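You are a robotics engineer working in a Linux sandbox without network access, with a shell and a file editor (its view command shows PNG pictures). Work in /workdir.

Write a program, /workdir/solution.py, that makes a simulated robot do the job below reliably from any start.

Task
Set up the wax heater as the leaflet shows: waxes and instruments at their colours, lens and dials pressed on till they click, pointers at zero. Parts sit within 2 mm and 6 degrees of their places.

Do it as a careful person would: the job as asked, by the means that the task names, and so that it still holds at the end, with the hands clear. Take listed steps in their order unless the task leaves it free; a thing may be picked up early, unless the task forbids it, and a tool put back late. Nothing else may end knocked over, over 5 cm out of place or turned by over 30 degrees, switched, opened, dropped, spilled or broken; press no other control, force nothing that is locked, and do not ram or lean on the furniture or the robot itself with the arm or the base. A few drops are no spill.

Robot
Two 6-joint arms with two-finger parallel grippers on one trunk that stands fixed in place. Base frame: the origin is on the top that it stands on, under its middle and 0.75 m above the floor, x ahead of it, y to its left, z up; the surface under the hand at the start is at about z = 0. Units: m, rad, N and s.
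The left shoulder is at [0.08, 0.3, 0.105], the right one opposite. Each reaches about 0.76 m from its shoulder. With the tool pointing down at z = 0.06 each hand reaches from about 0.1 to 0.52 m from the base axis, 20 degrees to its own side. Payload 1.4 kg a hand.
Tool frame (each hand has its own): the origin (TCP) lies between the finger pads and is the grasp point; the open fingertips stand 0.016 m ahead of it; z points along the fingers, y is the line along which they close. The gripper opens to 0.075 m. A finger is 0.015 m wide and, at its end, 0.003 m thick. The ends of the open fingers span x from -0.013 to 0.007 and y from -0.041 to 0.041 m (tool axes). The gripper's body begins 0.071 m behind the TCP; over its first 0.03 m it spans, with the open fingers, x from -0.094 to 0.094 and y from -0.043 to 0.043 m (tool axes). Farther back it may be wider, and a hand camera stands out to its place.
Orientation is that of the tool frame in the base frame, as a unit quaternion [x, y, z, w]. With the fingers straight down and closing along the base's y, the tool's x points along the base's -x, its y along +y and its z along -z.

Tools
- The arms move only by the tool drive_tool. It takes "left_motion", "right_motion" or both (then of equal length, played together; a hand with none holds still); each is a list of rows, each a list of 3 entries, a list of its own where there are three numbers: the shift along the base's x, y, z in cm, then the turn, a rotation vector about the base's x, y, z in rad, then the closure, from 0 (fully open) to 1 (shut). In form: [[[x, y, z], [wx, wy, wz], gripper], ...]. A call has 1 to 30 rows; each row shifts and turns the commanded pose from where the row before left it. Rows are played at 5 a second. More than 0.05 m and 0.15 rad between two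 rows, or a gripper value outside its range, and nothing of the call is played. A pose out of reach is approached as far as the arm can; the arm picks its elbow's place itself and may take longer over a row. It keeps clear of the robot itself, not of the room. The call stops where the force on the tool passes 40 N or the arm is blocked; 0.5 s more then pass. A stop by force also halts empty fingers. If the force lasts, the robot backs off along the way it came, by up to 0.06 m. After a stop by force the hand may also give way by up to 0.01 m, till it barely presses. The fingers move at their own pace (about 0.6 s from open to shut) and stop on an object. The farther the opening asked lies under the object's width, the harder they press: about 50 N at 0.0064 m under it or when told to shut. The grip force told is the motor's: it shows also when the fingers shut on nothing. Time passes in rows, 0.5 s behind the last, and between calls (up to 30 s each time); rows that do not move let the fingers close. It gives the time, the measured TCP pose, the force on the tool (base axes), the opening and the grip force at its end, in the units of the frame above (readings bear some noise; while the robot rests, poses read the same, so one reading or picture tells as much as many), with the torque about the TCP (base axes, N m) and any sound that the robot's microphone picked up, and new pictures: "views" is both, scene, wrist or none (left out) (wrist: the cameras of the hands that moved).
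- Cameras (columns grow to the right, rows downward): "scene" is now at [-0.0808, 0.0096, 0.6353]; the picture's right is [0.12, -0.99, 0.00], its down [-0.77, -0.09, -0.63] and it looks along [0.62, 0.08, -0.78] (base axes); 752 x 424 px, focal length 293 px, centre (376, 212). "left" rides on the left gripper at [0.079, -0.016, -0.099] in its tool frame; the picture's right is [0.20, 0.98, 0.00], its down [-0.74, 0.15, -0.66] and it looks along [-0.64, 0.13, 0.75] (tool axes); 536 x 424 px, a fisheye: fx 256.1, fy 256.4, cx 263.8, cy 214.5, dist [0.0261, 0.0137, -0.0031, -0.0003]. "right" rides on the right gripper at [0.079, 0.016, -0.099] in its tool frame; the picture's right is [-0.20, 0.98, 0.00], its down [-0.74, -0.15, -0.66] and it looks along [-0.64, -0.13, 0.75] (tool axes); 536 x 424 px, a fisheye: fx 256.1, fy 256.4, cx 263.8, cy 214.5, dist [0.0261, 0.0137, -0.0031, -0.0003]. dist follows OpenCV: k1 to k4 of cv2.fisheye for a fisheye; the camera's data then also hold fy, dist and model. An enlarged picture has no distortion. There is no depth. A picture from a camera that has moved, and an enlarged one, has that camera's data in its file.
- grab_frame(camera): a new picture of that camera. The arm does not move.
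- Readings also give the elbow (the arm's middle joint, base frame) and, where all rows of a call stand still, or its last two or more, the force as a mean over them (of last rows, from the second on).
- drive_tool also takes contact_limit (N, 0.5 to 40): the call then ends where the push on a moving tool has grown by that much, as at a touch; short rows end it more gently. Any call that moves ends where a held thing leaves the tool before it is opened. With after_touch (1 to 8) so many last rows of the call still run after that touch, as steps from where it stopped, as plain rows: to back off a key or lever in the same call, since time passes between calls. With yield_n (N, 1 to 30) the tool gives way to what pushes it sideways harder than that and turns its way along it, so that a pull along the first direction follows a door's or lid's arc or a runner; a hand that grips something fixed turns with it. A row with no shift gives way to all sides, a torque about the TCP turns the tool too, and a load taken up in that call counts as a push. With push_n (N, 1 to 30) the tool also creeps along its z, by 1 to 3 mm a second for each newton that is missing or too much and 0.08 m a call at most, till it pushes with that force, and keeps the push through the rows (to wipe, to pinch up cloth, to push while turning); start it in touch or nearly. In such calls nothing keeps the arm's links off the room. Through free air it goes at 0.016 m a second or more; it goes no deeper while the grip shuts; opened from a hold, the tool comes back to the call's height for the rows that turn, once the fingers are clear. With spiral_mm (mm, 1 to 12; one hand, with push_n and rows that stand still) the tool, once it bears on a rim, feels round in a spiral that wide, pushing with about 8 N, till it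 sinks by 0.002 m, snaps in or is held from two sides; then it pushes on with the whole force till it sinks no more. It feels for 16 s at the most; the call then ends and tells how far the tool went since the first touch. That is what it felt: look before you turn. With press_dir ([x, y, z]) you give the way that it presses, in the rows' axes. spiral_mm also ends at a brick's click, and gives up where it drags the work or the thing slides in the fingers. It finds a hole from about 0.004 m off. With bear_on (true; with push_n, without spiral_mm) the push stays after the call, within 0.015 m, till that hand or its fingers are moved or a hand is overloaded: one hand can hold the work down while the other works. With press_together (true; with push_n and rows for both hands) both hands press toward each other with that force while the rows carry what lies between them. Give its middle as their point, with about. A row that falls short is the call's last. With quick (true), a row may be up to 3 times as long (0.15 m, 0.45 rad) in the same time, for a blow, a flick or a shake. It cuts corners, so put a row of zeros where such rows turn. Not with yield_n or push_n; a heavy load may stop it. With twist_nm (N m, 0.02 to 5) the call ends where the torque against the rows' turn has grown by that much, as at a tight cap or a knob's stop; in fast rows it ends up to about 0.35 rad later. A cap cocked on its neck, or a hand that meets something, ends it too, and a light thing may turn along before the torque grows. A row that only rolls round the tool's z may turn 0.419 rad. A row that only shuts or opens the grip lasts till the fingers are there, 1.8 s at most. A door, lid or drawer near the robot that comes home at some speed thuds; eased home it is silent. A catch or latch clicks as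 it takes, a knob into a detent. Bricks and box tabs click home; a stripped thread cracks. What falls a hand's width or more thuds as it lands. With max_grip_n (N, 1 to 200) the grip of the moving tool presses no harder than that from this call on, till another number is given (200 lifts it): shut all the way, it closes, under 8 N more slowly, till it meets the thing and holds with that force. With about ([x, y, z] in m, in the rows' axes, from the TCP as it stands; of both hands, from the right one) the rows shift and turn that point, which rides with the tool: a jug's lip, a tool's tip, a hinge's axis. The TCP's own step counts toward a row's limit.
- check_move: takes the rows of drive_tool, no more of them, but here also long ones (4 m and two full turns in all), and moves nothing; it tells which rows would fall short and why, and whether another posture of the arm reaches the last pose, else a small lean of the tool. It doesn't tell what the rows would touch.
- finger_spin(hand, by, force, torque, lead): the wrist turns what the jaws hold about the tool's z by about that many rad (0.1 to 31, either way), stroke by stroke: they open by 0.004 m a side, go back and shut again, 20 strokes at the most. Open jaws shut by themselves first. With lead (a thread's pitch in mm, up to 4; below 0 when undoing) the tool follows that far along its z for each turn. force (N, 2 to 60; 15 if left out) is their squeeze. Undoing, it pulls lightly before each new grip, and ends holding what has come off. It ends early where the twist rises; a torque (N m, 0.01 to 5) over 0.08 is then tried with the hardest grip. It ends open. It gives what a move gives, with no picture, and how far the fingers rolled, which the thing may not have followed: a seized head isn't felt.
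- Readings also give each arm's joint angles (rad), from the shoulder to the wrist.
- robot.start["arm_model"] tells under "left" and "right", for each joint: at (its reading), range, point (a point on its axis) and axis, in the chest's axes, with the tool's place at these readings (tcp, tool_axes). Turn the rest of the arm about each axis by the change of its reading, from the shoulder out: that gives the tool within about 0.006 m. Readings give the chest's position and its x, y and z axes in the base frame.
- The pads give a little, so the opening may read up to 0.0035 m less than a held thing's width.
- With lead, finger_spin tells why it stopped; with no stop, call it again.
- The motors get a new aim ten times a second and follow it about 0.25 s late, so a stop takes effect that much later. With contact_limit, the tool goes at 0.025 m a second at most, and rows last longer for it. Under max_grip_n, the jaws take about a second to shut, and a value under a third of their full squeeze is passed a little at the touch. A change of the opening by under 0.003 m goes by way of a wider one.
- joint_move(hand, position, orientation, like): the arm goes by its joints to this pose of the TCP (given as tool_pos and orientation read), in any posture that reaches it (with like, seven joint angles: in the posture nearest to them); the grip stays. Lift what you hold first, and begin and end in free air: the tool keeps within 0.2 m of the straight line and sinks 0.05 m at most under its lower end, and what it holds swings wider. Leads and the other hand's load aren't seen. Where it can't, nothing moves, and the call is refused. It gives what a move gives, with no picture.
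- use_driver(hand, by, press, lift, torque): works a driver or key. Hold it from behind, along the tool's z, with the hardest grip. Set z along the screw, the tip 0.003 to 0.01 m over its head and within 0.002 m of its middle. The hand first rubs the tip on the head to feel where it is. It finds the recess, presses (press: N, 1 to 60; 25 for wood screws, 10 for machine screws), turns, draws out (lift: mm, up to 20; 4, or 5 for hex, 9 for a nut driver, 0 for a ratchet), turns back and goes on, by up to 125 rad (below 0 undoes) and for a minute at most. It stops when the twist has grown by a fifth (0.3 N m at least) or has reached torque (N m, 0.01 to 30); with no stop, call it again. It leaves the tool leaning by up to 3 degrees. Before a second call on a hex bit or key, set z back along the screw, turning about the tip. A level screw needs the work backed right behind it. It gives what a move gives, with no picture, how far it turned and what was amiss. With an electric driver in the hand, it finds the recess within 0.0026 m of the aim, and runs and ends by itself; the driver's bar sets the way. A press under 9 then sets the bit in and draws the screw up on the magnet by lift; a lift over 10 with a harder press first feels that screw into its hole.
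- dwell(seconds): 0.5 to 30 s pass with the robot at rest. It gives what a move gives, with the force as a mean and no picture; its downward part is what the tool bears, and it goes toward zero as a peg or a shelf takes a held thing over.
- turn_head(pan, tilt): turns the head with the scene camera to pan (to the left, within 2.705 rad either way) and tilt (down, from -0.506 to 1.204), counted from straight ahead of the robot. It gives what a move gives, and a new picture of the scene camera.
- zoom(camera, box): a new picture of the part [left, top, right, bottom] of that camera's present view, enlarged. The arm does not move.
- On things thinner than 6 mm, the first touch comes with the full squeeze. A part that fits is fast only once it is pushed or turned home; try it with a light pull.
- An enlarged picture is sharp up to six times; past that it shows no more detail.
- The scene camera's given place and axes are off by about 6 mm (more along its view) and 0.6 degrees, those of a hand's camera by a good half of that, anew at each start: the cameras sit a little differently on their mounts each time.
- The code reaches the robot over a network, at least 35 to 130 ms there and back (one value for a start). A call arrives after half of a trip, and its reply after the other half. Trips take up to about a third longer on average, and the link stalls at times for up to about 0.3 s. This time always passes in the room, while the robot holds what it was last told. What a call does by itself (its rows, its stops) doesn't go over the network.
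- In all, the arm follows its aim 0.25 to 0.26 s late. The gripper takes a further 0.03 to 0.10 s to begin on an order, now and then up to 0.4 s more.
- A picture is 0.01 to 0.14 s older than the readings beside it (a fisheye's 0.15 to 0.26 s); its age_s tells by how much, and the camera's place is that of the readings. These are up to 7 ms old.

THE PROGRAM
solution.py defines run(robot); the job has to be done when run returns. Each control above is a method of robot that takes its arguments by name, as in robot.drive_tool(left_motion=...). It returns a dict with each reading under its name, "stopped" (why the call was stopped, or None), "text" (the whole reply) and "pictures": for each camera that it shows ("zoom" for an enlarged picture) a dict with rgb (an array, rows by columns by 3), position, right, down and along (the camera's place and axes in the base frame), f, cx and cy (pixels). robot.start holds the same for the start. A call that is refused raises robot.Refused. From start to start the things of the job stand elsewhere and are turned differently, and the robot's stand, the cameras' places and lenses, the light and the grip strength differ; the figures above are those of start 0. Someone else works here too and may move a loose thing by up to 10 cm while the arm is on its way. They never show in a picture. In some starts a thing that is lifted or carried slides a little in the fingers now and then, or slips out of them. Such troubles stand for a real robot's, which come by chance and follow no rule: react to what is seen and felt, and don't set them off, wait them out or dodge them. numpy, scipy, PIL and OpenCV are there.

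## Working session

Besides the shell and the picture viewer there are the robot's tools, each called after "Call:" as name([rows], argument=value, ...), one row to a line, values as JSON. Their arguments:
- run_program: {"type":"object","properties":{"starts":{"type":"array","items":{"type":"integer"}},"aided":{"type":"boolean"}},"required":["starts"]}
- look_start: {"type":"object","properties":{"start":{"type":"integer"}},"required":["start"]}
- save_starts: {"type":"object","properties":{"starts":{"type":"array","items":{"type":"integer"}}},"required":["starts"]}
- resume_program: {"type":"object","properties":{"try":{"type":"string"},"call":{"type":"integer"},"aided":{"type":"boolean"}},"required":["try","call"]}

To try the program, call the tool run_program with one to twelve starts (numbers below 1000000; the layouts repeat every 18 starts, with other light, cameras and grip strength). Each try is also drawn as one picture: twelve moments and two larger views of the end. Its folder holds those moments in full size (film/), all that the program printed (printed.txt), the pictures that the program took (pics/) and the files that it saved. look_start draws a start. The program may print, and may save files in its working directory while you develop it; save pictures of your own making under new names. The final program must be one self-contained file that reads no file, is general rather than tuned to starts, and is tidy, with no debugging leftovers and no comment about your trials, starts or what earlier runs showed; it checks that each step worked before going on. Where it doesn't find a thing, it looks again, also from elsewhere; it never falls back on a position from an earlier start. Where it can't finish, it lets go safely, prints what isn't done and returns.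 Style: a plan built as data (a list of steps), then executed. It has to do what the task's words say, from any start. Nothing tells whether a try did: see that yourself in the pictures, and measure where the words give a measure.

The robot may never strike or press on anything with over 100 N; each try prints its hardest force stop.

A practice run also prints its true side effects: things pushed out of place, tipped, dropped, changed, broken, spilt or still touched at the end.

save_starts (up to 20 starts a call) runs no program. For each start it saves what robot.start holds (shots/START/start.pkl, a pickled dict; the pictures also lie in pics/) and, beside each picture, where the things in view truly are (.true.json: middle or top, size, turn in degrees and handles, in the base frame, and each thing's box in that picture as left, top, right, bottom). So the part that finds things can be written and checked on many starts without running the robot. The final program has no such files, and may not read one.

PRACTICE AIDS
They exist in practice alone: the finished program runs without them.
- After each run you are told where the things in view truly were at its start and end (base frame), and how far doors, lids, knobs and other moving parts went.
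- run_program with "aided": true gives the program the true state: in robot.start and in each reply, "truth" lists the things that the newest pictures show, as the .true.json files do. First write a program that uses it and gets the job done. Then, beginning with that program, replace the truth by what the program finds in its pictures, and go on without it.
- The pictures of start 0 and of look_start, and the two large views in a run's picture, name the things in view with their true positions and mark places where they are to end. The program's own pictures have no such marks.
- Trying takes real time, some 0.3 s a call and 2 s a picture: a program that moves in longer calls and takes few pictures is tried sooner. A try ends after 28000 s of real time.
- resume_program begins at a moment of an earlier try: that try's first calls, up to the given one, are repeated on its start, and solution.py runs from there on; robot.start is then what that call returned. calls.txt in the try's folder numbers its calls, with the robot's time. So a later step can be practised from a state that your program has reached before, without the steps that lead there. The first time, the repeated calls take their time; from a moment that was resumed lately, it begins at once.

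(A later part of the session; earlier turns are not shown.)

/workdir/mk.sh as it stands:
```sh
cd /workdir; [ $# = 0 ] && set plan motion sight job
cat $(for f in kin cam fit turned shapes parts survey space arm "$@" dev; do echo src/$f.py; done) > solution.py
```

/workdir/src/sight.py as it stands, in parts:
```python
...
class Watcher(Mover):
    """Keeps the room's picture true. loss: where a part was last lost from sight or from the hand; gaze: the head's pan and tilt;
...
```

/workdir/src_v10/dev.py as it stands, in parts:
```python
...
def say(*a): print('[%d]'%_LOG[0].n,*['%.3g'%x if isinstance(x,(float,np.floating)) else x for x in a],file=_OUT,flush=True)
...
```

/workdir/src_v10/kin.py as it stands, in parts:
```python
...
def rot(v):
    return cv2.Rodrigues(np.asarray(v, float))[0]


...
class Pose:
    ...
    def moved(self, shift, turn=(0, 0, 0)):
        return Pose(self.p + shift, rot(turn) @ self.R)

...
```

Call:
run_program(starts=[125,108,113,119])

```text
start 125: the program ran to its end; ended at 426 s after 294 calls; force stops 0; side effects: none; picture: runs/032_start125/film.png
truly, at the start (base frame, m): wax heater middle [0.401, 0.164, 0.028], turned -88.0 degrees; steel wax pot middle [0.124, 0.416, 0.019], turned 140.0 degrees; red wax plug middle [0.566, 0.447, 0.013], turned 63.0 degrees; clear pot lid middle [0.534, 0.558, 0.012], turned -107.0 degrees; steel wax pot middle [0.298, 0.455, 0.027], turned -80.0 degrees; pink wax plug middle [0.244, 0.403, 0.021], turned -14.0 degrees; clear pot lid middle [0.47, 0.401, 0.02], turned 73.0 degrees; steel wax pot middle [0.281, 0.335, 0.027], turned -62.0 degrees; blue wax plug middle [0.205, 0.125, 0.013], turned 132.0 degrees; clear pot lid middle [0.167, 0.49, 0.012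], turned -148.0 degrees; steel wax pot middle [0.4, 0.669, 0.019], turned -23.0 degrees; green wax plug middle [0.378, 0.319, 0.021], turned 129.0 degrees; clear pot lid middle [0.161, 0.6, 0.012], turned -167.0 degrees; instrument stand middle [0.378, -0.147, 0.023], turned -90.0 degrees; orange waxing instrument middle [0.455, -0.11, 0.062], turned -90.0 degrees; purple waxing instrument middle [0.455, -0.18, 0.062], turned -90.0 degrees
truly, at the end (base frame, m): wax heater middle [0.401, 0.164, 0.028], turned -88.0 degrees; steel wax pot middle [0.124, 0.416, 0.019], turned 140.0 degrees; red wax plug middle [0.401, 0.241, 0.041], turned 34.0 degrees; clear pot lid middle [0.534, 0.558, 0.012], turned -107.0 degrees; steel wax pot middle [0.402, 0.189, 0.043], turned -123.0 degrees; pink wax plug middle [0.244, 0.403, 0.021], turned -14.0 degrees; clear pot lid middle [0.47, 0.401, 0.02], turned 73.0 degrees; steel wax pot middle [0.401, 0.242, 0.043], turned 165.0 degrees; blue wax plug middle [0.205, 0.125, 0.013], turned 132.0 degrees; clear pot lid middle [0.167, 0.49, 0.012], turned -148.0 degrees; steel wax pot middle [0.4, 0.669, 0.019], turned -23.0 degrees; green wax plug middle [0.378, 0.319, 0.021], turned 129.0 degrees; clear pot lid middle [0.161, 0.6, 0.012], turned -167.0 degrees; instrument stand middle [0.454, 0.166, 0.061], turned -88.0 degrees; orange waxing instrument middle [0.453, 0.202, 0.106], turned -72.0 degrees; purple waxing instrument middle [0.455, -0.18, 0.062], turned -90.0 degrees
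Setback: the heater is not where it was
Setback: the heater is not where it was
Setback: the heater is not where it was
Setback: the heater is not where it was
The wax heater is set up.

start 108: the program ran to its end; ended at 403 s after 248 calls; force stops 0; side effects: none; picture: runs/032_start108/film.png
truly, at the start (base frame, m): wax heater middle [0.368, 0.068, 0.028], turned -92.0 degrees; steel wax pot middle [0.55, 0.464, 0.019], turned -121.0 degrees; red wax plug middle [0.139, 0.2, 0.013], turned -113.0 degrees; clear pot lid middle [0.538, 0.358, 0.012], turned 107.0 degrees; steel wax pot middle [0.291, 0.277, 0.027], turned -174.0 degrees; pink wax plug middle [0.45, 0.45, 0.021], turned -88.0 degrees; clear pot lid middle [0.352, 0.512, 0.012], turned 170.0 degrees; steel wax pot middle [0.452, 0.278, 0.027], turned 165.0 degrees; blue wax plug middle [0.284, 0.482, 0.017], turned 132.0 degrees; clear pot lid middle [0.157, 0.117, 0.012], turned 74.0 degrees; steel wax pot middle [0.205, 0.01, 0.019], turned 44.0 degrees; green wax plug middle [0.078, 0.464, 0.013], turned 28.0 degrees; clear pot lid middle [0.34, 0.365, 0.02], turned -93.0 degrees; instrument stand middle [0.495, -0.398, 0.015], turned -129.0 degrees; orange waxing instrument middle [0.455, -0.21, 0.062], turned -90.0 degrees; purple waxing instrument middle [0.455, -0.28, 0.062], turned -90.0 degrees
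truly, at the end (base frame, m): wax heater middle [0.368, 0.068, 0.028], turned -92.0 degrees; steel wax pot middle [0.55, 0.464, 0.019], turned -121.0 degrees; red wax plug middle [0.371, 0.146, 0.041], turned -145.0 degrees; clear pot lid middle [0.538, 0.358, 0.012], turned 107.0 degrees; steel wax pot middle [0.291, 0.277, 0.027], turned -174.0 degrees; pink wax plug middle [0.45, 0.45, 0.021], turned -88.0 degrees; clear pot lid middle [0.352, 0.512, 0.012], turned 170.0 degrees; steel wax pot middle [0.372, 0.146, 0.043], turned 148.0 degrees; blue wax plug middle [0.284, 0.482, 0.017], turned 132.0 degrees; clear pot lid middle [0.157, 0.117, 0.012], turned 74.0 degrees; steel wax pot middle [0.371, 0.094, 0.043], turned -82.0 degrees; green wax plug middle [0.078, 0.464, 0.013], turned 28.0 degrees; clear pot lid middle [0.34, 0.365, 0.02], turned -93.0 degrees; instrument stand middle [0.42, 0.068, 0.061], turned -92.0 degrees; orange waxing instrument middle [0.421, 0.104, 0.106], turned -76.0 degrees; purple waxing instrument middle [0.455, -0.28, 0.062], turned -90.0 degrees
Setback: the heater is not where it was
Setback: the heater is not where it was
Setback: the heater is not where it was
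The wax heater is set up.

start 113: the program ran to its end; ended at 527 s after 303 calls; force stops 0; side effects: none; picture: runs/032_start113/film.png
truly, at the start (base frame, m): wax heater middle [0.35, -0.142, 0.028], turned -94.0 degrees; steel wax pot middle [0.472, -0.186, 0.019], turned -70.0 degrees; red wax plug middle [0.31, 0.245, 0.021], turned 135.0 degrees; clear pot lid middle [0.298, 0.35, 0.012], turned 74.0 degrees; steel wax pot middle [0.317, 0.012, 0.027], turned 113.0 degrees; pink wax plug middle [0.518, 0.175, 0.013], turned 90.0 degrees; clear pot lid middle [0.16, -0.111, 0.012], turned 147.0 degrees; steel wax pot middle [0.103, 0.114, 0.019], turned 35.0 degrees; blue wax plug middle [0.521, 0.221, 0.013], turned 85.0 degrees; clear pot lid middle [0.186, 0.167, 0.012], turned -71.0 degrees; steel wax pot middle [0.408, 0.19, 0.027], turned 40.0 degrees; green wax plug middle [0.218, -0.115, 0.013], turned -2.0 degrees; clear pot lid middle [0.38, 0.279, 0.016], turned 78.0 degrees; instrument stand middle [0.478, -0.574, 0.011], turned 172.0 degrees; orange waxing instrument middle [0.455, -0.41, 0.062], turned -90.0 degrees; purple waxing instrument middle [0.455, -0.48, 0.062], turned -90.0 degrees
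truly, at the end (base frame, m): wax heater middle [0.35, -0.142, 0.028], turned -94.0 degrees; steel wax pot middle [0.354, -0.116, 0.043], turned -44.0 degrees; red wax plug middle [0.356, -0.065, 0.041], turned -124.0 degrees; clear pot lid middle [0.298, 0.35, 0.012], turned 74.0 degrees; steel wax pot middle [0.358, -0.065, 0.043], turned 106.0 degrees; pink wax plug middle [0.518, 0.175, 0.013], turned 90.0 degrees; clear pot lid middle [0.16, -0.111, 0.012], turned 147.0 degrees; steel wax pot middle [0.103, 0.114, 0.019], turned 35.0 degrees; blue wax plug middle [0.521, 0.221, 0.013], turned 85.0 degrees; clear pot lid middle [0.186, 0.167, 0.012], turned -71.0 degrees; steel wax pot middle [0.408, 0.19, 0.027], turned 40.0 degrees; green wax plug middle [0.218, -0.115, 0.013], turned -2.0 degrees; clear pot lid middle [0.38, 0.279, 0.016], turned 78.0 degrees; instrument stand middle [0.402, -0.146, 0.061], turned -93.0 degrees; orange waxing instrument middle [0.404, -0.111, 0.106], turned -49.0 degrees; purple waxing instrument middle [0.455, -0.48, 0.062], turned -90.0 degrees
Setback: the heater is not where it was
Setback: the heater is not where it was
Setback: the heater is not where it was
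Setback: no stand where it was seen
Setback: the heater is not where it was
The wax heater is set up.

start 119: the program ran to its end; ended at 434 s after 291 calls; force stops 0; side effects: none; picture: runs/032_start119/film.png
truly, at the start (base frame, m): wax heater middle [0.365, -0.035, 0.028], turned -90.0 degrees; steel wax pot middle [0.16, 0.281, 0.019], turned -59.0 degrees; red wax plug middle [0.367, 0.178, 0.021], turned 101.0 degrees; clear pot lid middle [0.273, 0.428, 0.012], turned 52.0 degrees; steel wax pot middle [0.216, 0.207, 0.023], turned 79.0 degrees; pink wax plug middle [0.202, 0.288, 0.013], turned 85.0 degrees; clear pot lid middle [0.301, 0.289, 0.02], turned 162.0 degrees; steel wax pot middle [0.411, 0.247, 0.027], turned -84.0 degrees; blue wax plug middle [0.63, 0.198, 0.013], turned -21.0 degrees; clear pot lid middle [0.372, 0.361, 0.02], turned 126.0 degrees; steel wax pot middle [0.444, 0.347, 0.027], turned -41.0 degrees; green wax plug middle [0.492, 0.066, 0.013], turned -118.0 degrees; clear pot lid middle [0.229, 0.103, 0.015], turned 124.0 degrees; instrument stand middle [0.182, -0.08, 0.015], turned 48.0 degrees; orange waxing instrument middle [0.455, -0.31, 0.062], turned -90.0 degrees; teal waxing instrument middle [0.455, -0.24, 0.062], turned -90.0 degrees
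truly, at the end (base frame, m): wax heater middle [0.365, -0.035, 0.028], turned -90.0 degrees; steel wax pot middle [0.16, 0.281, 0.019], turned -59.0 degrees; red wax plug middle [0.367, 0.044, 0.041], turned 69.0 degrees; clear pot lid middle [0.273, 0.428, 0.012], turned 52.0 degrees; steel wax pot middle [0.367, -0.01, 0.043], turned 138.0 degrees; pink wax plug middle [0.202, 0.288, 0.013], turned 85.0 degrees; clear pot lid middle [0.301, 0.289, 0.02], turned 162.0 degrees; steel wax pot middle [0.368, 0.043, 0.043], turned 62.0 degrees; blue wax plug middle [0.63, 0.198, 0.013], turned -21.0 degrees; clear pot lid middle [0.372, 0.361, 0.02], turned 126.0 degrees; steel wax pot middle [0.444, 0.347, 0.027], turned -41.0 degrees; green wax plug middle [0.492, 0.066, 0.013], turned -118.0 degrees; clear pot lid middle [0.229, 0.103, 0.015], turned 124.0 degrees; instrument stand middle [0.417, -0.034, 0.061], turned -90.0 degrees; orange waxing instrument middle [0.417, 0.002, 0.106], turned -30.0 degrees; purple waxing instrument middle [0.455, -0.38, 0.062], turned -90.0 degrees
Setback: the heater is not where it was
Setback: the heater is not where it was
Setback: the heater is not where it was
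Setback: the heater is not where it was
The wax heater is set up.
```

```bash
cd /workdir && for s in 125 108 113 119; do echo == $s; grep -E "overlook|calibrated|FAULT|TROUBLE|survey" runs/032_start$s/out.txt | cut -c1-150; done; grep -E "heater" runs/032_start125/out.txt | head -12; sed -n 14,26p runs/031_start125/calls.txt | cut -c1-150; sed -n 14,26p runs/032_start125/calls.txt | cut -c1-150
```

```text
== 125
[14] overlook [401.  163.7   0. ]
[14] survey [401.  163.7   0. ] stan:0.92(379,-147,1.0) inst:0.98(455,-110,1.0) inst:0.97(455,-40,1.0) inst:0.96(455,-180,1.0) lens:0.94(102,-42,1.0) 
[24] calibrated left [ 2.6 10.9 10.6 -2.2 -1.6 20.4] [ 1.8  2.3  3.3  4.2 -8.3 -0. ] [ 0.5 -0.2  0.5] [-0. -0.]
[32] overlook [401.  163.7   0. ]
[42] calibrated right [ 1.8  1.7  4.5  5.4  6.5 25. ] [ 2.5 -0.4 -0.8 -1.8 -7.4  0. ] [ 0.3 -0.2  1.5] [ 0. -0.]
[50] overlook [401.  163.7   0. ]
[62] FAULT pot in the red well [ 24.6 -74.9   0. ]
[73] overlook [401.  163.7   0. ]
[73] TROUBLE the heater is not where it was
[107] FAULT pot in the pink well [-7.6 69.3  0. ]
[116] overlook [401.  163.7   0. ]
[116] TROUBLE the heater is not where it was
[143] FAULT red wax in its pot [ 27.1 -89.2   0. ]
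[153] overlook [401.  163.7   0. ]
[153] TROUBLE the heater is not where it was
[228] FAULT stand in its frame [-89.  -36.8   0. ]
[239] overlook [401.  163.7   0. ]
[239] TROUBLE the heater is not where it was
== 108
[14] overlook [367.7  68.2   0. ]
[14] survey [367.7  68.2   0. ] stan:0.89(497,-400,1.0) lens:0.98(336,-253,1.0) inst:0.97(457,-211,1.0) inst:0.97(457,-281,1.0) inst:0.96(456,-140,1.0
[24] calibrated left [-11.4   6.3   4.4 -25.3 -37.1  23.5] [ -4.2   2.9   0.3   4.  -10.5   0.1] [0.2 0.  0.9] [ 0.1 -0.1]
[32] overlook [367.7  68.2   0. ]
[42] calibrated right [ 5.8 25.5 -2.1 26.5 24.7 23.9] [  7.8  -0.5  -0.8  -4.3 -23.    0.1] [0.1 0.7 0.4] [ 0.  -0.1]
[50] overlook [367.7  68.2   0. ]
[63] FAULT pot in the red well [98.5 14.7  0. ]
[74] overlook [367.9  68.3   0. ]
[74] TROUBLE the heater is not where it was
[114] FAULT pot in the pink well [68.7 50.9  0. ]
[123] overlook [367.8  68.2   0. ]
[123] TROUBLE the heater is not where it was
[156] FAULT red wax in its pot [47.3 -5.1  0. ]
[190] FAULT stand in its frame [-67.1  72.7   0. ]
[201] overlook [367.6  68.1   0. ]
[201] TROUBLE the heater is not where it was
== 113
[14] overlook [ 350.2 -142.2    0. ]
[14] survey [ 350.2 -142.2    0. ] stan:0.99(478,-573,-0.0) inst:0.99(455,-410,1.0) inst:0.97(455,-340,1.0) inst:0.97(455,-480,1.0) lens:0.97(166,-321
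[24] calibrated left [ 3.  18.7  4.3 45.  15.6  4.5] [ 14.   -0.    1.1  -1.  -14.3  -0. ] [-0.8 -0.8  3.4] [ 0.  -0.1]
[32] overlook [ 350.2 -142.2    0. ]
[42] calibrated right [ -8.1  10.   -1.  -45.5 -23.5  35.8] [-10.9  -2.8   1.9  -3.   -5.7  -0.1] [ 0.3  0.3 -0.8] [-0.  -0.1]
[50] overlook [ 350.2 -142.2    0. ]
[57] FAULT pot in the red well [-13.3 -58.7   0. ]
[68] overlook [ 350.2 -142.2    0. ]
[68] TROUBLE the heater is not where it was
[106] FAULT pot in the pink well [-53.9  48.2   0. ]
[115] overlook [ 350.  -142.2    0. ]
[115] TROUBLE the heater is not where it was
[148] FAULT red wax in its pot [-57.   74.9   0. ]
[159] overlook [ 350.  -142.2    0. ]
[159] TROUBLE the heater is not where it was
[212] TROUBLE no stand where it was seen
[221] overlook [ 351.6 -140.6    0. ]
[221] survey [ 351.6 -140.6    0. ] stan:0.99(550,-601,-0.0) inst:0.99(455,-410,1.0) inst:0.97(455,-340,1.0) inst:0.97(455,-480,1.0) lens:0.97(166,-32
[247] FAULT stand in its frame [ 0.2 82.9  0. ]
[258] overlook [ 350.2 -142.3    0. ]
[258] TROUBLE the heater is not where it was
== 119
[14] overlook [365.3 -35.    0. ]
[14] survey [365.3 -35.    0. ] stan:0.93(183,-80,1.0) inst:0.98(456,-310,1.0) inst:0.98(456,-380,1.0) lens:0.97(183,-291,1.0) inst:0.97(456,-240,1.0)
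[24] calibrated left [10.8 15.6 -5.2 71.9 31.  14.7] [ 16.6   0.9  -2.7   3.2 -11.9  -0.1] [-0.  -0.9  0.2] [ 0. -0.]
[32] overlook [365.3 -35.    0. ]
[42] calibrated right [ -0.9  11.   10.6  26.   -5.8 -32.3] [ 9.3 -0.6  1.8 -2.3 -8.5 -0. ] [-0.1  0.7 -0.3] [ 0. -0.]
[50] overlook [365.3 -35.    0. ]
[64] FAULT pot in the red well [62.4 19.1  0. ]
[76] overlook [365.3 -35.    0. ]
[76] TROUBLE the heater is not where it was
[133] FAULT pot in the pink well [ -0.6 -97.8   0. ]
[142] overlook [365.2 -35.    0. ]
[142] TROUBLE the heater is not where it was
[171] FAULT red wax in its pot [22.9 64.8  0. ]
[182] overlook [365.2 -35.    0. ]
[182] TROUBLE the heater is not where it was
[231] FAULT stand in its frame [ 70.2 -30.5   0. ]
[242] overlook [365.2 -35.    0. ]
[242] TROUBLE the heater is not where it was
[16]   heater 0.887 0.972 [  4.9  -2.7   1.3 -12.3 -13.9 -17.6]
[18]   heater 0.858 1 [-2.  -0.  -1.4  4.9 11.3  4.9]
[20]   heater 0.906 0.899 [-0.4 -1.  -0.3 -0.5 -2.6 -3. ]
[22]   heater 0.761 0.978 [ 0.6 -1.4 -0.  -3.7 -1.3  4.4]
[24]   heater 0.895 0.955 [ 1.7 -0.9  1.7 -1.3 -1.2 -0.8]
[34]   heater 0.964 1 [-2.6  5.9  3.6 10.5 -5.3 27.1]
[36]   heater 0.953 0.977 [ 1.4 -0.5 -0.4  1.   5.3 -0.7]
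[38]   heater 0.963 0.996 [-0.2  0.2  0.7  1.9  1.1  4.7]
[40]   heater 0.935 0.94 [ 1.4 -0.3  0.6 -1.2 -6.5 -4.8]
[42]   heater 0.969 1 [ 1.2 -1.4 -0.4 -1.7 -0.2 -0.1]
[65]   heater 0.46 0.661 [-21.4  23.9  -0.2   2.2  -0.1   8.7]
[73] TROUBLE the heater is not where it was
14 11.3 s zoom
15 36.4 s drive_tool
16 36.4 s zoom
17 41.4 s drive_tool
18 41.5 s zoom
19 45.4 s drive_tool
20 45.4 s zoom
21 50.3 s drive_tool
22 50.4 s zoom
23 56.4 s drive_tool
24 56.5 s zoom
25 62.0 s drive_tool
26 66.2 s drive_tool
14 11.3 s zoom
15 35.7 s drive_tool
16 35.8 s zoom
17 40.7 s drive_tool
18 40.7 s zoom
19 44.6 s drive_tool
20 44.7 s zoom
21 49.5 s drive_tool
22 49.6 s zoom
23 55.7 s drive_tool
24 55.8 s zoom
25 60.5 s drive_tool
26 61.5 s turn_head
```

```bash
cd /workdir && cat > src/faults3.py <<'E'

# ---- development only: during one calibration the heater is believed to stand elsewhere
_calibrate, _state = Watcher.calibrate, {}
def calibrate(self, arm):
    if not _state:
        _state['rng'] = np.random.default_rng(int(abs(self.link.robot.start['left_tool_pos'][2]) * 1e4 + abs(self.link.robot.start['right_tool_pos'][2]) * 1e6))
        _state['hand'] = _state['rng'].choice(['left', 'right'])
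    if _state['hand'] == arm.hand:
        _state['hand'], rng = None, _state['rng']
        d = rot(Z * rng.uniform(0, 6.28)) @ X * rng.uniform(0.02, 0.1)
        self.room.heater = self.room.heater.moved(d, Z * rng.uniform(-0.1, 0.1))
        say('FAULT', arm.hand, d * 1000)
    return _calibrate(self, arm)
Watcher.calibrate = calibrate
E
sh mk.sh plan motion sight job faults3 && python3 -c "import solution"
```

```text
(no output)
```

Call:
run_program(starts=[127,129,130,132,133,134,136,139,142])

```text
start 127: the program ran to its end; ended at 1100 s after 686 calls; force stops 0; side effects: none; picture: runs/033_start127/film.png
truly, at the start (base frame, m): wax heater middle [0.371, -0.14, 0.028], turned -91.0 degrees; steel wax pot middle [0.384, 0.192, 0.027], turned 143.0 degrees; red wax plug middle [0.538, 0.251, 0.013], turned -84.0 degrees; clear pot lid middle [0.357, -0.001, 0.015], turned -10.0 degrees; steel wax pot middle [0.369, 0.09, 0.027], turned -141.0 degrees; pink wax plug middle [0.505, 0.167, 0.013], turned -12.0 degrees; clear pot lid middle [0.306, 0.147, 0.02], turned -95.0 degrees; steel wax pot middle [0.376, 0.308, 0.019], turned -54.0 degrees; blue wax plug middle [0.148, 0.248, 0.013], turned -56.0 degrees; clear pot lid middle [0.472, 0.247, 0.02], turned 44.0 degrees; steel wax pot middle [0.453, 0.082, 0.027], turned -84.0 degrees; green wax plug middle [0.213, -0.047, 0.013], turned -2.0 degrees; clear pot lid middle [0.123, -0.025, 0.012], turned 6.0 degrees; instrument stand middle [0.155, -0.164, 0.015], turned -125.0 degrees; orange waxing instrument middle [0.455, -0.41, 0.062], turned -90.0 degrees; purple waxing instrument middle [0.455, -0.48, 0.062], turned -90.0 degrees
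truly, at the end (base frame, m): wax heater middle [0.371, -0.14, 0.028], turned -91.0 degrees; steel wax pot middle [0.373, -0.166, 0.043], turned 99.0 degrees; red wax plug middle [0.373, -0.062, 0.041], turned -98.0 degrees; clear pot lid middle [0.375, -0.062, 0.068], turned 45.0 degrees; steel wax pot middle [0.374, -0.062, 0.043], turned -21.0 degrees; pink wax plug middle [0.374, -0.114, 0.041], turned -56.0 degrees; clear pot lid middle [0.373, -0.166, 0.068], turned -7.0 degrees; steel wax pot middle [0.372, -0.217, 0.043], turned -56.0 degrees; blue wax plug middle [0.373, -0.166, 0.041], turned 124.0 degrees; clear pot lid middle [0.372, -0.218, 0.068], turned 103.0 degrees; steel wax pot middle [0.373, -0.114, 0.043], turned 35.0 degrees; green wax plug middle [0.372, -0.217, 0.041], turned -49.0 degrees; clear pot lid middle [0.374, -0.114, 0.068], turned -10.0 degrees; instrument stand middle [0.424, -0.141, 0.061], turned -91.0 degrees; orange waxing instrument middle [0.424, -0.106, 0.106], turned -46.0 degrees; purple waxing instrument middle [0.424, -0.142, 0.106], turned 29.0 degrees
The wax heater is set up.

start 129: the program ran to its end; ended at 1137 s after 660 calls; force stops 0; side effects: none; picture: runs/033_start129/film.png
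truly, at the start (base frame, m): wax heater middle [0.385, 0.008, 0.028], turned -92.0 degrees; red wax plug middle [0.52, 0.376, 0.013], turned 85.0 degrees; steel wax pot middle [0.436, 0.47, 0.019], turned 139.0 degrees; pink wax plug middle [0.333, 0.45, 0.013], turned 179.0 degrees; clear pot lid middle [0.245, -0.004, 0.012], turned 98.0 degrees; steel wax pot middle [0.277, 0.32, 0.027], turned -165.0 degrees; blue wax plug middle [0.545, 0.296, 0.013], turned 61.0 degrees; clear pot lid middle [0.254, 0.1, 0.012], turned 145.0 degrees; steel wax pot middle [0.179, 0.13, 0.019], turned 151.0 degrees; green wax plug middle [0.339, 0.231, 0.021], turned 28.0 degrees; clear pot lid middle [0.371, 0.367, 0.02], turned 69.0 degrees; instrument stand middle [0.38, -0.437, 0.015], turned 3.0 degrees; orange waxing instrument middle [0.433, -0.256, 0.062], turned -91.0 degrees; purple waxing instrument middle [0.432, -0.326, 0.062], turned -91.0 degrees; teal waxing instrument middle [0.434, -0.186, 0.062], turned -91.0 degrees; heater dial middle [0.246, -0.213, 0.016], turned -23.0 degrees
truly, at the end (base frame, m): wax heater middle [0.385, 0.008, 0.028], turned -92.0 degrees; steel wax pot middle [0.384, -0.071, 0.043], turned 166.0 degrees; red wax plug middle [0.39, 0.086, 0.041], turned 98.0 degrees; clear pot lid middle [0.383, -0.072, 0.068], turned 147.0 degrees; steel wax pot middle [0.386, -0.019, 0.043], turned 76.0 degrees; pink wax plug middle [0.388, 0.033, 0.041], turned -171.0 degrees; clear pot lid middle [0.388, 0.033, 0.068], turned 96.0 degrees; steel wax pot middle [0.388, 0.033, 0.043], turned -75.0 degrees; blue wax plug middle [0.386, -0.02, 0.041], turned 28.0 degrees; clear pot lid middle [0.39, 0.084, 0.068], turned 143.0 degrees;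 steel wax pot middle [0.39, 0.084, 0.043], turned 164.0 degrees; green wax plug middle [0.385, -0.071, 0.041], turned 120.0 degrees; clear pot lid middle [0.386, -0.02, 0.068], turned -8.0 degrees; instrument stand middle [0.437, 0.005, 0.061], turned -92.0 degrees; orange waxing instrument middle [0.439, 0.041, 0.106], turned -63.0 degrees; purple waxing instrument middle [0.437, 0.005, 0.106], turned -33.0 degrees
The wax heater is set up.

start 130: the program ran to its end; ended at 876 s after 338 calls; force stops 0; side effects: none; picture: runs/033_start130/film.png
truly, at the start (base frame, m): wax heater middle [0.315, 0.015, 0.028], turned -90.0 degrees; steel wax pot middle [0.423, 0.416, 0.027], turned -90.0 degrees; red wax plug middle [0.511, 0.356, 0.013], turned -12.0 degrees; clear pot lid middle [0.189, 0.368, 0.02], turned -33.0 degrees; steel wax pot middle [0.455, 0.291, 0.023], turned 82.0 degrees; pink wax plug middle [0.334, 0.342, 0.021], turned -53.0 degrees; clear pot lid middle [0.211, 0.196, 0.02], turned -29.0 degrees; steel wax pot middle [0.112, 0.436, 0.019], turned -12.0 degrees; blue wax plug middle [0.425, -0.015, 0.013], turned 120.0 degrees; clear pot lid middle [0.493, 0.468, 0.012], turned 115.0 degrees; steel wax pot middle [0.237, 0.263, 0.027], turned -9.0 degrees; green wax plug middle [0.197, 0.04, 0.013], turned 46.0 degrees; clear pot lid middle [0.282, 0.185, 0.02], turned 94.0 degrees; instrument stand middle [0.525, -0.273, 0.015], turned -95.0 degrees; orange waxing instrument middle [0.405, -0.26, 0.062], turned -90.0 degrees; purple waxing instrument middle [0.405, -0.33, 0.062], turned -90.0 degrees
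truly, at the end (base frame, m): wax heater middle [0.315, 0.015, 0.028], turned -90.0 degrees; steel wax pot middle [0.317, 0.092, 0.043], turned -165.0 degrees; red wax plug middle [0.511, 0.356, 0.013], turned -12.0 degrees; clear pot lid middle [0.189, 0.368, 0.02], turned -33.0 degrees; steel wax pot middle [0.317, -0.011, 0.043], turned 157.0 degrees; pink wax plug middle [0.334, 0.342, 0.021], turned -53.0 degrees; clear pot lid middle [0.211, 0.196, 0.02], turned -29.0 degrees; steel wax pot middle [0.316, 0.041, 0.043], turned -14.0 degrees; blue wax plug middle [0.425, -0.015, 0.013], turned 120.0 degrees; clear pot lid middle [0.493, 0.468, 0.012], turned 115.0 degrees; steel wax pot middle [0.307, 0.143, 0.018], turned -92.0 degrees; green wax plug middle [0.197, 0.04, 0.013], turned 46.0 degrees; clear pot lid middle [0.28, 0.2, 0.02], turned 106.0 degrees; instrument stand middle [0.525, -0.273, 0.015], turned -95.0 degrees; orange waxing instrument middle [0.405, -0.26, 0.062], turned -90.0 degrees; purple waxing instrument middle [0.405, -0.33, 0.062], turned -90.0 degrees
Setback: stopped in row 12 (left hand): the held thing left the tool; the commanded pose is now the measured one
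Setback: the pot is not in the hand
Setback: no pot where it was seen
Setback: no way to reach the pot
Setback: no way to reach the pot
Setback: no way to reach the pot
Setback: no way to reach the pot
Setback: no way to reach the pot
Setback: no way to reach the pot
Setback: no way to reach the pot
Stopped: gave up on the pot in the green well
Not done: pot in the green well, red wax in its pot, pink wax in its pot, blue wax in its pot, green wax in its pot, lid on the red wax, lid on the pink wax, lid on the blue wax, lid on the green wax, lens on the lamp, left dial at zero, right dial at zero, stand in its frame, orange instrument in its ring, purple instrument in its ring, teal instrument in its ring

start 132: the program ran to its end; ended at 1024 s after 645 calls; force stops 0; side effects: none; picture: runs/033_start132/film.png
truly, at the start (base frame, m): wax heater middle [0.402, -0.223, 0.028], turned -94.0 degrees; steel wax pot middle [0.32, 0.019, 0.027], turned -162.0 degrees; red wax plug middle [0.404, -0.069, 0.021], turned 0.0 degrees; clear pot lid middle [0.116, 0.15, 0.012], turned -3.0 degrees; steel wax pot middle [0.274, 0.223, 0.019], turned -178.0 degrees; pink wax plug middle [0.272, -0.078, 0.021], turned 90.0 degrees; clear pot lid middle [0.111, -0.114, 0.012], turned 26.0 degrees; steel wax pot middle [0.196, -0.171, 0.019], turned 59.0 degrees; blue wax plug middle [0.481, -0.036, 0.021], turned 32.0 degrees; clear pot lid middle [0.566, 0.149, 0.012], turned 72.0 degrees; steel wax pot middle [0.508, 0.017, 0.023], turned 9.0 degrees; green wax plug middle [0.09, 0.043, 0.013], turned -78.0 degrees; clear pot lid middle [0.218, -0.331, 0.012], turned 68.0 degrees; instrument stand middle [0.523, -0.571, 0.015], turned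 106.0 degrees; orange waxing instrument middle [0.434, -0.535, 0.062], turned -83.0 degrees; purple waxing instrument middle [0.443, -0.605, 0.062], turned -83.0 degrees
truly, at the end (base frame, m): wax heater middle [0.402, -0.223, 0.028], turned -94.0 degrees; steel wax pot middle [0.41, -0.145, 0.043], turned -180.0 degrees; red wax plug middle [0.41, -0.145, 0.041], turned -32.0 degrees; clear pot lid middle [0.41, -0.144, 0.068], turned -37.0 degrees; steel wax pot middle [0.403, -0.248, 0.043], turned 148.0 degrees; clear pot lid middle [0.402, -0.248, 0.068], turned 82.0 degrees; steel wax pot middle [0.406, -0.197, 0.043], turned 160.0 degrees; blue wax plug middle [0.401, -0.249, 0.041], turned -2.0 degrees; clear pot lid middle [0.4, -0.301, 0.068], turned -157.0 degrees; steel wax pot middle [0.399, -0.301, 0.043], turned -126.0 degrees; clear pot lid middle [0.406, -0.197, 0.068], turned 123.0 degrees; instrument stand middle [0.454, -0.227, 0.061], turned -94.0 degrees; orange waxing instrument middle [0.456, -0.191, 0.106], turned -42.0 degrees; purple waxing instrument middle [0.454, -0.227, 0.106], turned -20.0 degrees; teal waxing instrument middle [0.451, -0.263, 0.106], turned -50.0 degrees; heater dial middle [0.354, -0.149, 0.054], turned -94.0 degrees
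The wax heater is set up.

start 133: the program ran to its end; ended at 1254 s after 762 calls; force stops 0; side effects: none; picture: runs/033_start133/film.png
truly, at the start (base frame, m): wax heater middle [0.344, -0.254, 0.028], turned 173.0 degrees; steel wax pot middle [0.13, -0.076, 0.019], turned -135.0 degrees; red wax plug middle [0.153, -0.202, 0.013], turned -119.0 degrees; clear pot lid middle [0.487, 0.232, 0.012], turned -33.0 degrees; steel wax pot middle [0.442, -0.036, 0.027], turned 8.0 degrees; pink wax plug middle [0.449, 0.13, 0.021], turned 177.0 degrees; clear pot lid middle [0.214, -0.052, 0.012], turned 112.0 degrees; steel wax pot middle [0.374, 0.007, 0.027], turned -112.0 degrees; blue wax plug middle [0.508, 0.095, 0.013], turned 142.0 degrees; clear pot lid middle [0.336, -0.056, 0.019], turned 18.0 degrees; steel wax pot middle [0.559, 0.006, 0.019], turned 167.0 degrees; green wax plug middle [0.568, 0.069, 0.013], turned -30.0 degrees; clear pot lid middle [0.267, 0.129, 0.02], turned -120.0 degrees; instrument stand middle [0.599, -0.62, 0.015], turned -102.0 degrees; orange waxing instrument middle [0.455, -0.51, 0.062], turned -90.0 degrees; purple waxing instrument middle [0.455, -0.58, 0.062], turned -90.0 degrees
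truly, at the end (base frame, m): wax heater middle [0.344, -0.254, 0.028], turned 173.0 degrees; steel wax pot middle [0.318, -0.253, 0.043], turned 129.0 degrees; red wax plug middle [0.421, -0.265, 0.041], turned -7.0 degrees; clear pot lid middle [0.267, -0.246, 0.068], turned 95.0 degrees; steel wax pot middle [0.421, -0.266, 0.043], turned -29.0 degrees; pink wax plug middle [0.37, -0.26, 0.041], turned -101.0 degrees; clear pot lid middle [0.37, -0.259, 0.068], turned -135.0 degrees; steel wax pot middle [0.37, -0.259, 0.043], turned -150.0 degrees; blue wax plug middle [0.318, -0.253, 0.041], turned 28.0 degrees; clear pot lid middle [0.421, -0.266, 0.068], turned -169.0 degrees; steel wax pot middle [0.266, -0.246, 0.043], turned 131.0 degrees; green wax plug middle [0.266, -0.246, 0.041], turned -52.0 degrees; clear pot lid middle [0.318, -0.253, 0.068], turned -173.0 degrees; instrument stand middle [0.337, -0.306, 0.061], turned 173.0 degrees; orange waxing instrument middle [0.373, -0.31, 0.106], turned -68.0 degrees; purple waxing instrument middle [0.337, -0.306, 0.106], turned -67.0 degrees
Setback: no plug where it was seen
The wax heater is set up.

start 134: the program ran to its end; ended at 939 s after 586 calls; force stops 0; side effects: none; picture: runs/033_start134/film.png
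truly, at the start (base frame, m): wax heater middle [0.334, -0.219, 0.028], turned 5.0 degrees; steel wax pot middle [0.247, 0.215, 0.019], turned -1.0 degrees; red wax plug middle [0.54, 0.027, 0.013], turned -17.0 degrees; clear pot lid middle [0.111, -0.057, 0.012], turned 93.0 degrees; steel wax pot middle [0.22, -0.067, 0.024], turned 104.0 degrees; pink wax plug middle [0.362, 0.015, 0.021], turned 93.0 degrees; clear pot lid middle [0.296, -0.065, 0.02], turned -176.0 degrees; steel wax pot middle [0.578, 0.213, 0.019], turned -43.0 degrees; blue wax plug middle [0.451, -0.342, 0.013], turned 163.0 degrees; clear pot lid middle [0.176, 0.069, 0.012], turned 72.0 degrees; steel wax pot middle [0.283, 0.023, 0.027], turned 145.0 degrees; green wax plug middle [0.114, 0.044, 0.013], turned -96.0 degrees; clear pot lid middle [0.344, 0.116, 0.02], turned 137.0 degrees; instrument stand middle [0.392, -0.407, 0.023], turned 84.0 degrees; orange waxing instrument middle [0.455, -0.51, 0.062], turned -90.0 degrees; purple waxing instrument middle [0.455, -0.58, 0.062], turned -90.0 degrees
truly, at the end (base frame, m): wax heater middle [0.334, -0.219, 0.028], turned 5.0 degrees; steel wax pot middle [0.361, -0.215, 0.043], turned -57.0 degrees; red wax plug middle [0.256, -0.223, 0.041], turned -46.0 degrees; clear pot lid middle [0.361, -0.216, 0.068], turned 23.0 degrees; steel wax pot middle [0.257, -0.223, 0.043], turned 22.0 degrees; pink wax plug middle [0.308, -0.22, 0.041], turned 68.0 degrees; clear pot lid middle [0.256, -0.223, 0.068], turned 175.0 degrees; steel wax pot middle [0.413, -0.211, 0.043], turned -141.0 degrees; blue wax plug middle [0.361, -0.216, 0.041], turned -176.0 degrees; clear pot lid middle [0.413, -0.21, 0.068], turned 152.0 degrees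; steel wax pot middle [0.309, -0.219, 0.043], turned -116.0 degrees; green wax plug middle [0.412, -0.211, 0.041], turned -166.0 degrees; clear pot lid middle [0.309, -0.22, 0.068], turned 96.0 degrees; instrument stand middle [0.33, -0.167, 0.061], turned 5.0 degrees; orange waxing instrument middle [0.295, -0.17, 0.106], turned -26.0 degrees; purple waxing instrument middle [0.33, -0.167, 0.106], turned -55.0 degrees
The wax heater is set up.

start 136: the program ran to its end; ended at 1079 s after 614 calls; force stops 0; side effects: none; picture: runs/033_start136/film.png
truly, at the start (base frame, m): wax heater middle [0.371, 0.177, 0.028], turned -11.0 degrees; steel wax pot middle [0.092, 0.533, 0.019], turned -75.0 degrees; red wax plug middle [0.475, 0.402, 0.021], turned 2.0 degrees; clear pot lid middle [0.351, 0.645, 0.012], turned -178.0 degrees; steel wax pot middle [0.29, 0.56, 0.027], turned 154.0 degrees; steel wax pot middle [0.184, 0.195, 0.019], turned -122.0 degrees; blue wax plug middle [0.261, 0.285, 0.013], turned 1.0 degrees; clear pot lid middle [0.438, 0.527, 0.02], turned 22.0 degrees; steel wax pot middle [0.411, 0.343, 0.027], turned 122.0 degrees; green wax plug middle [0.254, 0.467, 0.021], turned 7.0 degrees; clear pot lid middle [0.189, 0.067, 0.012], turned -170.0 degrees; instrument stand middle [0.33, -0.284, 0.022], turned -133.0 degrees; orange waxing instrument middle [0.422, -0.15, 0.062], turned -91.0 degrees; purple waxing instrument middle [0.421, -0.22, 0.062], turned -91.0 degrees; teal waxing instrument middle [0.423, -0.08, 0.062], turned -91.0 degrees; heater dial middle [0.126, 0.099, 0.008], turned -8.0 degrees
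truly, at the end (base frame, m): wax heater middle [0.371, 0.177, 0.028], turned -11.0 degrees; steel wax pot middle [0.449, 0.164, 0.043], turned 48.0 degrees; red wax plug middle [0.295, 0.193, 0.041], turned -68.0 degrees; clear pot lid middle [0.346, 0.183, 0.068], turned -24.0 degrees; steel wax pot middle [0.397, 0.174, 0.043], turned -67.0 degrees; pink wax plug middle [0.346, 0.184, 0.041], turned -87.0 degrees; clear pot lid middle [0.449, 0.164, 0.068], turned 143.0 degrees; steel wax pot middle [0.295, 0.194, 0.043], turned -57.0 degrees; blue wax plug middle [0.397, 0.175, 0.041], turned 2.0 degrees; clear pot lid middle [0.398, 0.175, 0.068], turned -33.0 degrees; steel wax pot middle [0.346, 0.183, 0.043], turned 97.0 degrees; green wax plug middle [0.449, 0.164, 0.041], turned -49.0 degrees; clear pot lid middle [0.294, 0.193, 0.068], turned -135.0 degrees; instrument stand middle [0.38, 0.229, 0.061], turned -11.0 degrees; orange waxing instrument middle [0.345, 0.236, 0.106], turned -56.0 degrees; purple waxing instrument middle [0.381, 0.229, 0.106], turned -179.0 degrees
The wax heater is set up.

start 139: the program ran to its end; ended at 1064 s after 630 calls; force stops 0; side effects: none; picture: runs/033_start139/film.png
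truly, at the start (base frame, m): wax heater middle [0.388, -0.031, 0.028], turned -98.0 degrees; steel wax pot middle [0.499, 0.334, 0.024], turned 41.0 degrees; red wax plug middle [0.396, 0.287, 0.021], turned 3.0 degrees; clear pot lid middle [0.464, 0.453, 0.012], turned 111.0 degrees; steel wax pot middle [0.248, 0.179, 0.027], turned -73.0 degrees; pink wax plug middle [0.203, 0.267, 0.014], turned 90.0 degrees; clear pot lid middle [0.637, 0.219, 0.012], turned 80.0 degrees; steel wax pot middle [0.34, 0.325, 0.027], turned 30.0 degrees; blue wax plug middle [0.258, 0.05, 0.013], turned -41.0 degrees; clear pot lid middle [0.44, 0.209, 0.02], turned -77.0 degrees; steel wax pot middle [0.299, 0.255, 0.027], turned 154.0 degrees; green wax plug middle [0.249, 0.323, 0.021], turned 121.0 degrees; clear pot lid middle [0.256, 0.102, 0.016], turned -170.0 degrees; instrument stand middle [0.22, -0.107, 0.015], turned -30.0 degrees; orange waxing instrument middle [0.447, -0.345, 0.062], turned -92.0 degrees; purple waxing instrument middle [0.445, -0.415, 0.062], turned -92.0 degrees
truly, at the end (base frame, m): wax heater middle [0.388, -0.031, 0.028], turned -98.0 degrees; steel wax pot middle [0.38, -0.108, 0.043], turned 102.0 degrees; red wax plug middle [0.402, 0.047, 0.041], turned 24.0 degrees; clear pot lid middle [0.387, -0.056, 0.068], turned 13.0 degrees; steel wax pot middle [0.402, 0.047, 0.043], turned -65.0 degrees; pink wax plug middle [0.396, -0.005, 0.041], turned 40.0 degrees; clear pot lid middle [0.379, -0.107, 0.068], turned -18.0 degrees; steel wax pot middle [0.387, -0.057, 0.043], turned -155.0 degrees; blue wax plug middle [0.386, -0.057, 0.041], turned -65.0 degrees; clear pot lid middle [0.394, -0.005, 0.068], turned -115.0 degrees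; steel wax pot middle [0.394, -0.005, 0.043], turned 115.0 degrees; green wax plug middle [0.38, -0.108, 0.041], turned 173.0 degrees; clear pot lid middle [0.402, 0.047, 0.068], turned -127.0 degrees; instrument stand middle [0.44, -0.038, 0.061], turned -98.0 degrees; orange waxing instrument middle [0.446, -0.002, 0.106], turned -56.0 degrees; purple waxing instrument middle [0.44, -0.037, 0.106], turned 4.0 degrees
The wax heater is set up.

start 142: the program ran to its end; ended at 1043 s after 625 calls; force stops 0; side effects: none; picture: runs/033_start142/film.png
truly, at the start (base frame, m): wax heater middle [0.378, -0.03, 0.028], turned -88.0 degrees; steel wax pot middle [0.452, 0.446, 0.019], turned 27.0 degrees; red wax plug middle [0.095, 0.169, 0.013], turned -143.0 degrees; clear pot lid middle [0.161, 0.057, 0.012], turned -117.0 degrees; steel wax pot middle [0.483, 0.233, 0.027], turned 65.0 degrees; pink wax plug middle [0.383, 0.448, 0.013], turned 123.0 degrees; clear pot lid middle [0.287, 0.344, 0.02], turned 67.0 degrees; steel wax pot middle [0.345, 0.202, 0.027], turned -116.0 degrees; blue wax plug middle [0.407, 0.295, 0.021], turned -44.0 degrees; clear pot lid middle [0.311, 0.138, 0.02], turned 75.0 degrees; steel wax pot middle [0.5, 0.323, 0.024], turned 125.0 degrees; green wax plug middle [0.323, 0.409, 0.013], turned 71.0 degrees; clear pot lid middle [0.246, -0.048, 0.012], turned 31.0 degrees; instrument stand middle [0.324, -0.223, 0.023], turned -154.0 degrees; orange waxing instrument middle [0.444, -0.319, 0.062], turned -84.0 degrees; purple waxing instrument middle [0.452, -0.388, 0.062], turned -84.0 degrees
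truly, at the end (base frame, m): wax heater middle [0.378, -0.03, 0.028], turned -88.0 degrees; steel wax pot middle [0.381, -0.057, 0.043], turned -45.0 degrees; clear pot lid middle [0.382, -0.056, 0.068], turned 65.0 degrees; steel wax pot middle [0.379, -0.005, 0.043], turned 22.0 degrees; pink wax plug middle [0.379, -0.004, 0.041], turned 35.0 degrees; clear pot lid middle [0.384, -0.108, 0.068], turned -37.0 degrees; steel wax pot middle [0.377, 0.048, 0.043], turned 0.0 degrees; blue wax plug middle [0.381, -0.056, 0.041], turned -26.0 degrees; clear pot lid middle [0.377, 0.047, 0.068], turned -71.0 degrees; steel wax pot middle [0.383, -0.108, 0.043], turned 148.0 degrees; green wax plug middle [0.384, -0.109, 0.041], turned 44.0 degrees; clear pot lid middle [0.379, -0.005, 0.068], turned 35.0 degrees; instrument stand middle [0.43, -0.029, 0.061], turned -88.0 degrees; orange waxing instrument middle [0.429, 0.007, 0.106], turned -82.0 degrees; purple waxing instrument middle [0.43, -0.029, 0.106], turned -21.0 degrees; teal waxing instrument middle [0.431, -0.065, 0.106], turned -81.0 degrees
The wax heater is set up.
```

```bash
cd /workdir; for s in 127 129 130 132 133 134 136 139 142; do echo == $s $(grep -E "calibrated|FAULT|TROUBLE" runs/033_start$s/out.txt | cut -c1-22 | head -7| tr '\n' ' '); done; awk '/STEP pot in the green/{f=1} f' runs/033_start130/out.txt | cut -c1-210 | head -70; ls runs/033_start130/film | head -20
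```

```text
== 127 [24] calibrated left [ [32] FAULT right [-84. [50] calibrated right [68] calibrated right
== 129 [14] FAULT left [-41.9 [32] calibrated left [ [50] calibrated left [ [68] calibrated right
== 130 [14] FAULT left [-11.5 [24] calibrated left [ [42] calibrated left [ [60] calibrated right [86] TROUBLE stopped i [87] TROUBLE the pot i [133] TROUBLE no pot w
== 132 [24] calibrated left [ [32] FAULT right [ 18. [50] calibrated right [68] calibrated right
== 133 [24] calibrated left [ [32] FAULT right [ -1. [50] calibrated right [68] calibrated right [291] TROUBLE no plug
== 134 [14] FAULT left [ 3.8 [24] calibrated left [ [42] calibrated left [ [60] calibrated right
== 136 [24] calibrated left [ [32] FAULT right [ -7. [42] calibrated right [60] calibrated right
== 139 [14] FAULT left [-64.7 [32] calibrated left [ [50] calibrated left [ [68] calibrated right
== 142 [14] FAULT left [ 3.8 [32] calibrated left [ [50] calibrated left [ [68] calibrated right
[231] STEP pot in the green well 438
[234]   mat 0.994 [  0.1  -9.4  -0.    0.    0.  -15.4]
[234]   locate pot 0.547 [1.6 1.3 0.1] 0.016 True
[234] TROUBLE no way to reach the pot
[234] STEP pot in the green well 456
[242] overlook [315.4  14.1   0. ]
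[242] survey [315.4  14.1   0. ] stan:0.88(528,-274,1.0) inst:0.97(407,-261,1.0) inst:0.97(407,-191,1.0) inst:0.97(407,-331,1.0) lens:0.95(47,-152,1.0) plug:0.92(513,356,1.0) dial:0.91(290,-316,1.0) plug:0.90(3
[244]   heater 0.86 0.774 [-0.2 -1.8  0.7 -3.2  0.7 -1.7]
[245]   seated pot in the red well 0.792 0.798 0.557 [-0.   0.3 -0. ]
[246]   seated pot in the pink well 0.724 0.793 0.633 [0.4 0.1 0. ]
[247]   seated pot in the blue well 0.708 0.793 0.356 [ 0.  -0.1  0. ]
[247] STEP pot in the green well 506
[249]   locate pot 0.526 [ 3.6  0.6 -7.7] 0.0167 True
[249] TROUBLE no way to reach the pot
[249] STEP pot in the green well 519
[257] overlook [315.3  12.5   0. ]
[257] survey [315.3  12.5   0. ] stan:0.88(528,-274,1.0) inst:0.97(407,-261,1.0) inst:0.97(407,-191,1.0) inst:0.97(407,-331,1.0) lens:0.95(47,-152,1.0) plug:0.93(513,356,1.0) dial:0.91(290,-316,1.0) plug:0.90(3
[259]   heater 0.923 0.981 [-1.2  1.2 -0.7 -2.   0.8  0.3]
[260]   seated pot in the red well 0.729 0.807 0.506 [ 0.8  0.7 -0. ]
[261]   seated pot in the pink well 0.722 0.792 0.779 [ 0.6 -0.3  0. ]
[262]   seated pot in the blue well 0.695 0.793 0.285 [ 0.3 -0.1  0. ]
[262] STEP pot in the green well 568
[264]   locate pot 0.592 [-0.6 -0.9  0.8] 0.0138 True
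[264] TROUBLE no way to reach the pot
[264] STEP pot in the green well 585
[272] overlook [314.1  13.7   0. ]
[272] survey [314.1  13.7   0. ] stan:0.88(528,-274,1.0) inst:0.97(407,-261,1.0) inst:0.97(407,-331,1.0) inst:0.97(407,-191,1.0) lens:0.95(47,-152,1.0) plug:0.92(513,356,1.0) dial:0.91(290,-316,1.0) plug:0.90(3
[274]   heater 0.871 0.798 [ 2.4  0.2  0.7 -2.2  0.4  4. ]
[275]   seated pot in the red well 0.793 0.792 0.866 [-0.   0.2 -0. ]
[276]   seated pot in the pink well 0.717 0.792 0.8 [ 0.4 -0.  -0. ]
[277]   seated pot in the blue well 0.7 0.788 0.348 [ 0.1 -0.1 -0. ]
[277] STEP pot in the green well 633
[279]   locate pot 0.549 [0.  1.  0.1] 0.0159 True
[279] TROUBLE no way to reach the pot
[279] STEP pot in the green well 645
[287] overlook [316.5  14.    0. ]
[287] survey [316.5  14.    0. ] stan:0.88(528,-274,1.0) inst:0.97(407,-261,1.0) inst:0.97(407,-191,1.0) inst:0.97(407,-331,1.0) lens:0.95(47,-152,1.0) plug:0.92(513,356,1.0) dial:0.91(290,-316,1.0) plug:0.91(3
[289]   heater 0.928 0.976 [-2.4  0.1 -0.6 -1.6  0.3 -3.6]
[290]   seated pot in the red well 0.729 0.802 0.601 [ 0.5  0.6 -0. ]
[291]   seated pot in the pink well 0.722 0.798 0.812 [ 0.4 -0.2  0. ]
[292]   seated pot in the blue well 0.681 0.788 0.278 [ 0.3 -0.2 -0. ]
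[292] STEP pot in the green well 689
[294]   locate pot 0.562 [-0.5 -0.9  0.9] 0.0134 True
[294] TROUBLE no way to reach the pot
[294] STEP pot in the green well 704
[302] overlook [314.1  14.2   0. ]
[302] survey [314.1  14.2   0. ] stan:0.88(528,-274,1.0) inst:0.97(407,-261,1.0) inst:0.97(407,-331,1.0) inst:0.97(407,-191,1.0) lens:0.95(47,-152,1.0) dial:0.91(290,-316,1.0) plug:0.91(334,343,1.0) plug:0.90(5
[304]   heater 0.865 0.797 [ 1.9 -0.8  0.2 -1.5 -0.7  1.9]
[305]   seated pot in the red well 0.797 0.798 0.563 [-0.   0.3 -0. ]
[306]   seated pot in the pink well 0.72 0.792 0.643 [0.2 0.  0. ]
[307]   seated pot in the blue well 0.621 0.783 1.39 [-0.4  6.5  0. ]
[307] STEP pot in the green well 751
[309]   locate pot 0.568 [ 0.2  0.4 -0.1] 0.0155 True
[309] TROUBLE no way to reach the pot
[309] STEP pot in the green well 762
[317] overlook [315.9  13.4   0. ]
[317] survey [315.9  13.4   0. ] stan:0.88(528,-274,1.0) inst:0.97(407,-261,1.0) inst:0.97(407,-191,1.0) inst:0.97(407,-331,1.0) lens:0.95(47,-152,1.0) plug:0.93(513,356,1.0) dial:0.92(290,-316,1.0) plug:0.90(3
[319]   heater 0.919 0.986 [-1.6  0.6 -0.6 -1.6  0.1 -2.1]
[320]   seated pot in the red well 0.727 0.807 0.485 [ 1.   0.9 -0. ]
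[321]   seated pot in the pink well 0.743 0.798 0.768 [ 0.6 -0.3  0. ]
[322]   seated pot in the blue well 0.706 0.793 0.337 [ 0.4 -0.1  0. ]
[322] STEP pot in the green well 808
[324]   locate pot 0.55 [-0.2  0.2  0.2] 0.0158 True
[324] TROUBLE no way to reach the pot
[324] STEP pot in the green well 821
[332] overlook [314.4  14.1   0. ]
[332] survey [314.4  14.1   0. ] stan:0.89(528,-274,1.0) inst:0.97(407,-261,1.0) inst:0.97(407,-191,1.0) inst:0.97(407,-331,1.0) lens:0.95(47,-152,1.0) plug:0.91(513,356,1.0) dial:0.91(290,-316,1.0) plug:0.90(3
[334]   heater 0.866 0.798 [ 0.7 -1.2 -0.1 -1.3  0.8 -0.4]
[335]   seated pot in the red well 0.792 0.798 0.636 [-0.   0.2 -0. ]
[336]   seated pot in the pink well 0.723 0.798 0.336 [ 0.5 -0.1 -0. ]
00_0s.png
01_52s.png
02_91s.png
03_118s.png
04_149s.png
05_232s.png
06_309s.png
07_426s.png
08_533s.png
09_633s.png
10_821s.png
11_876s.png
```

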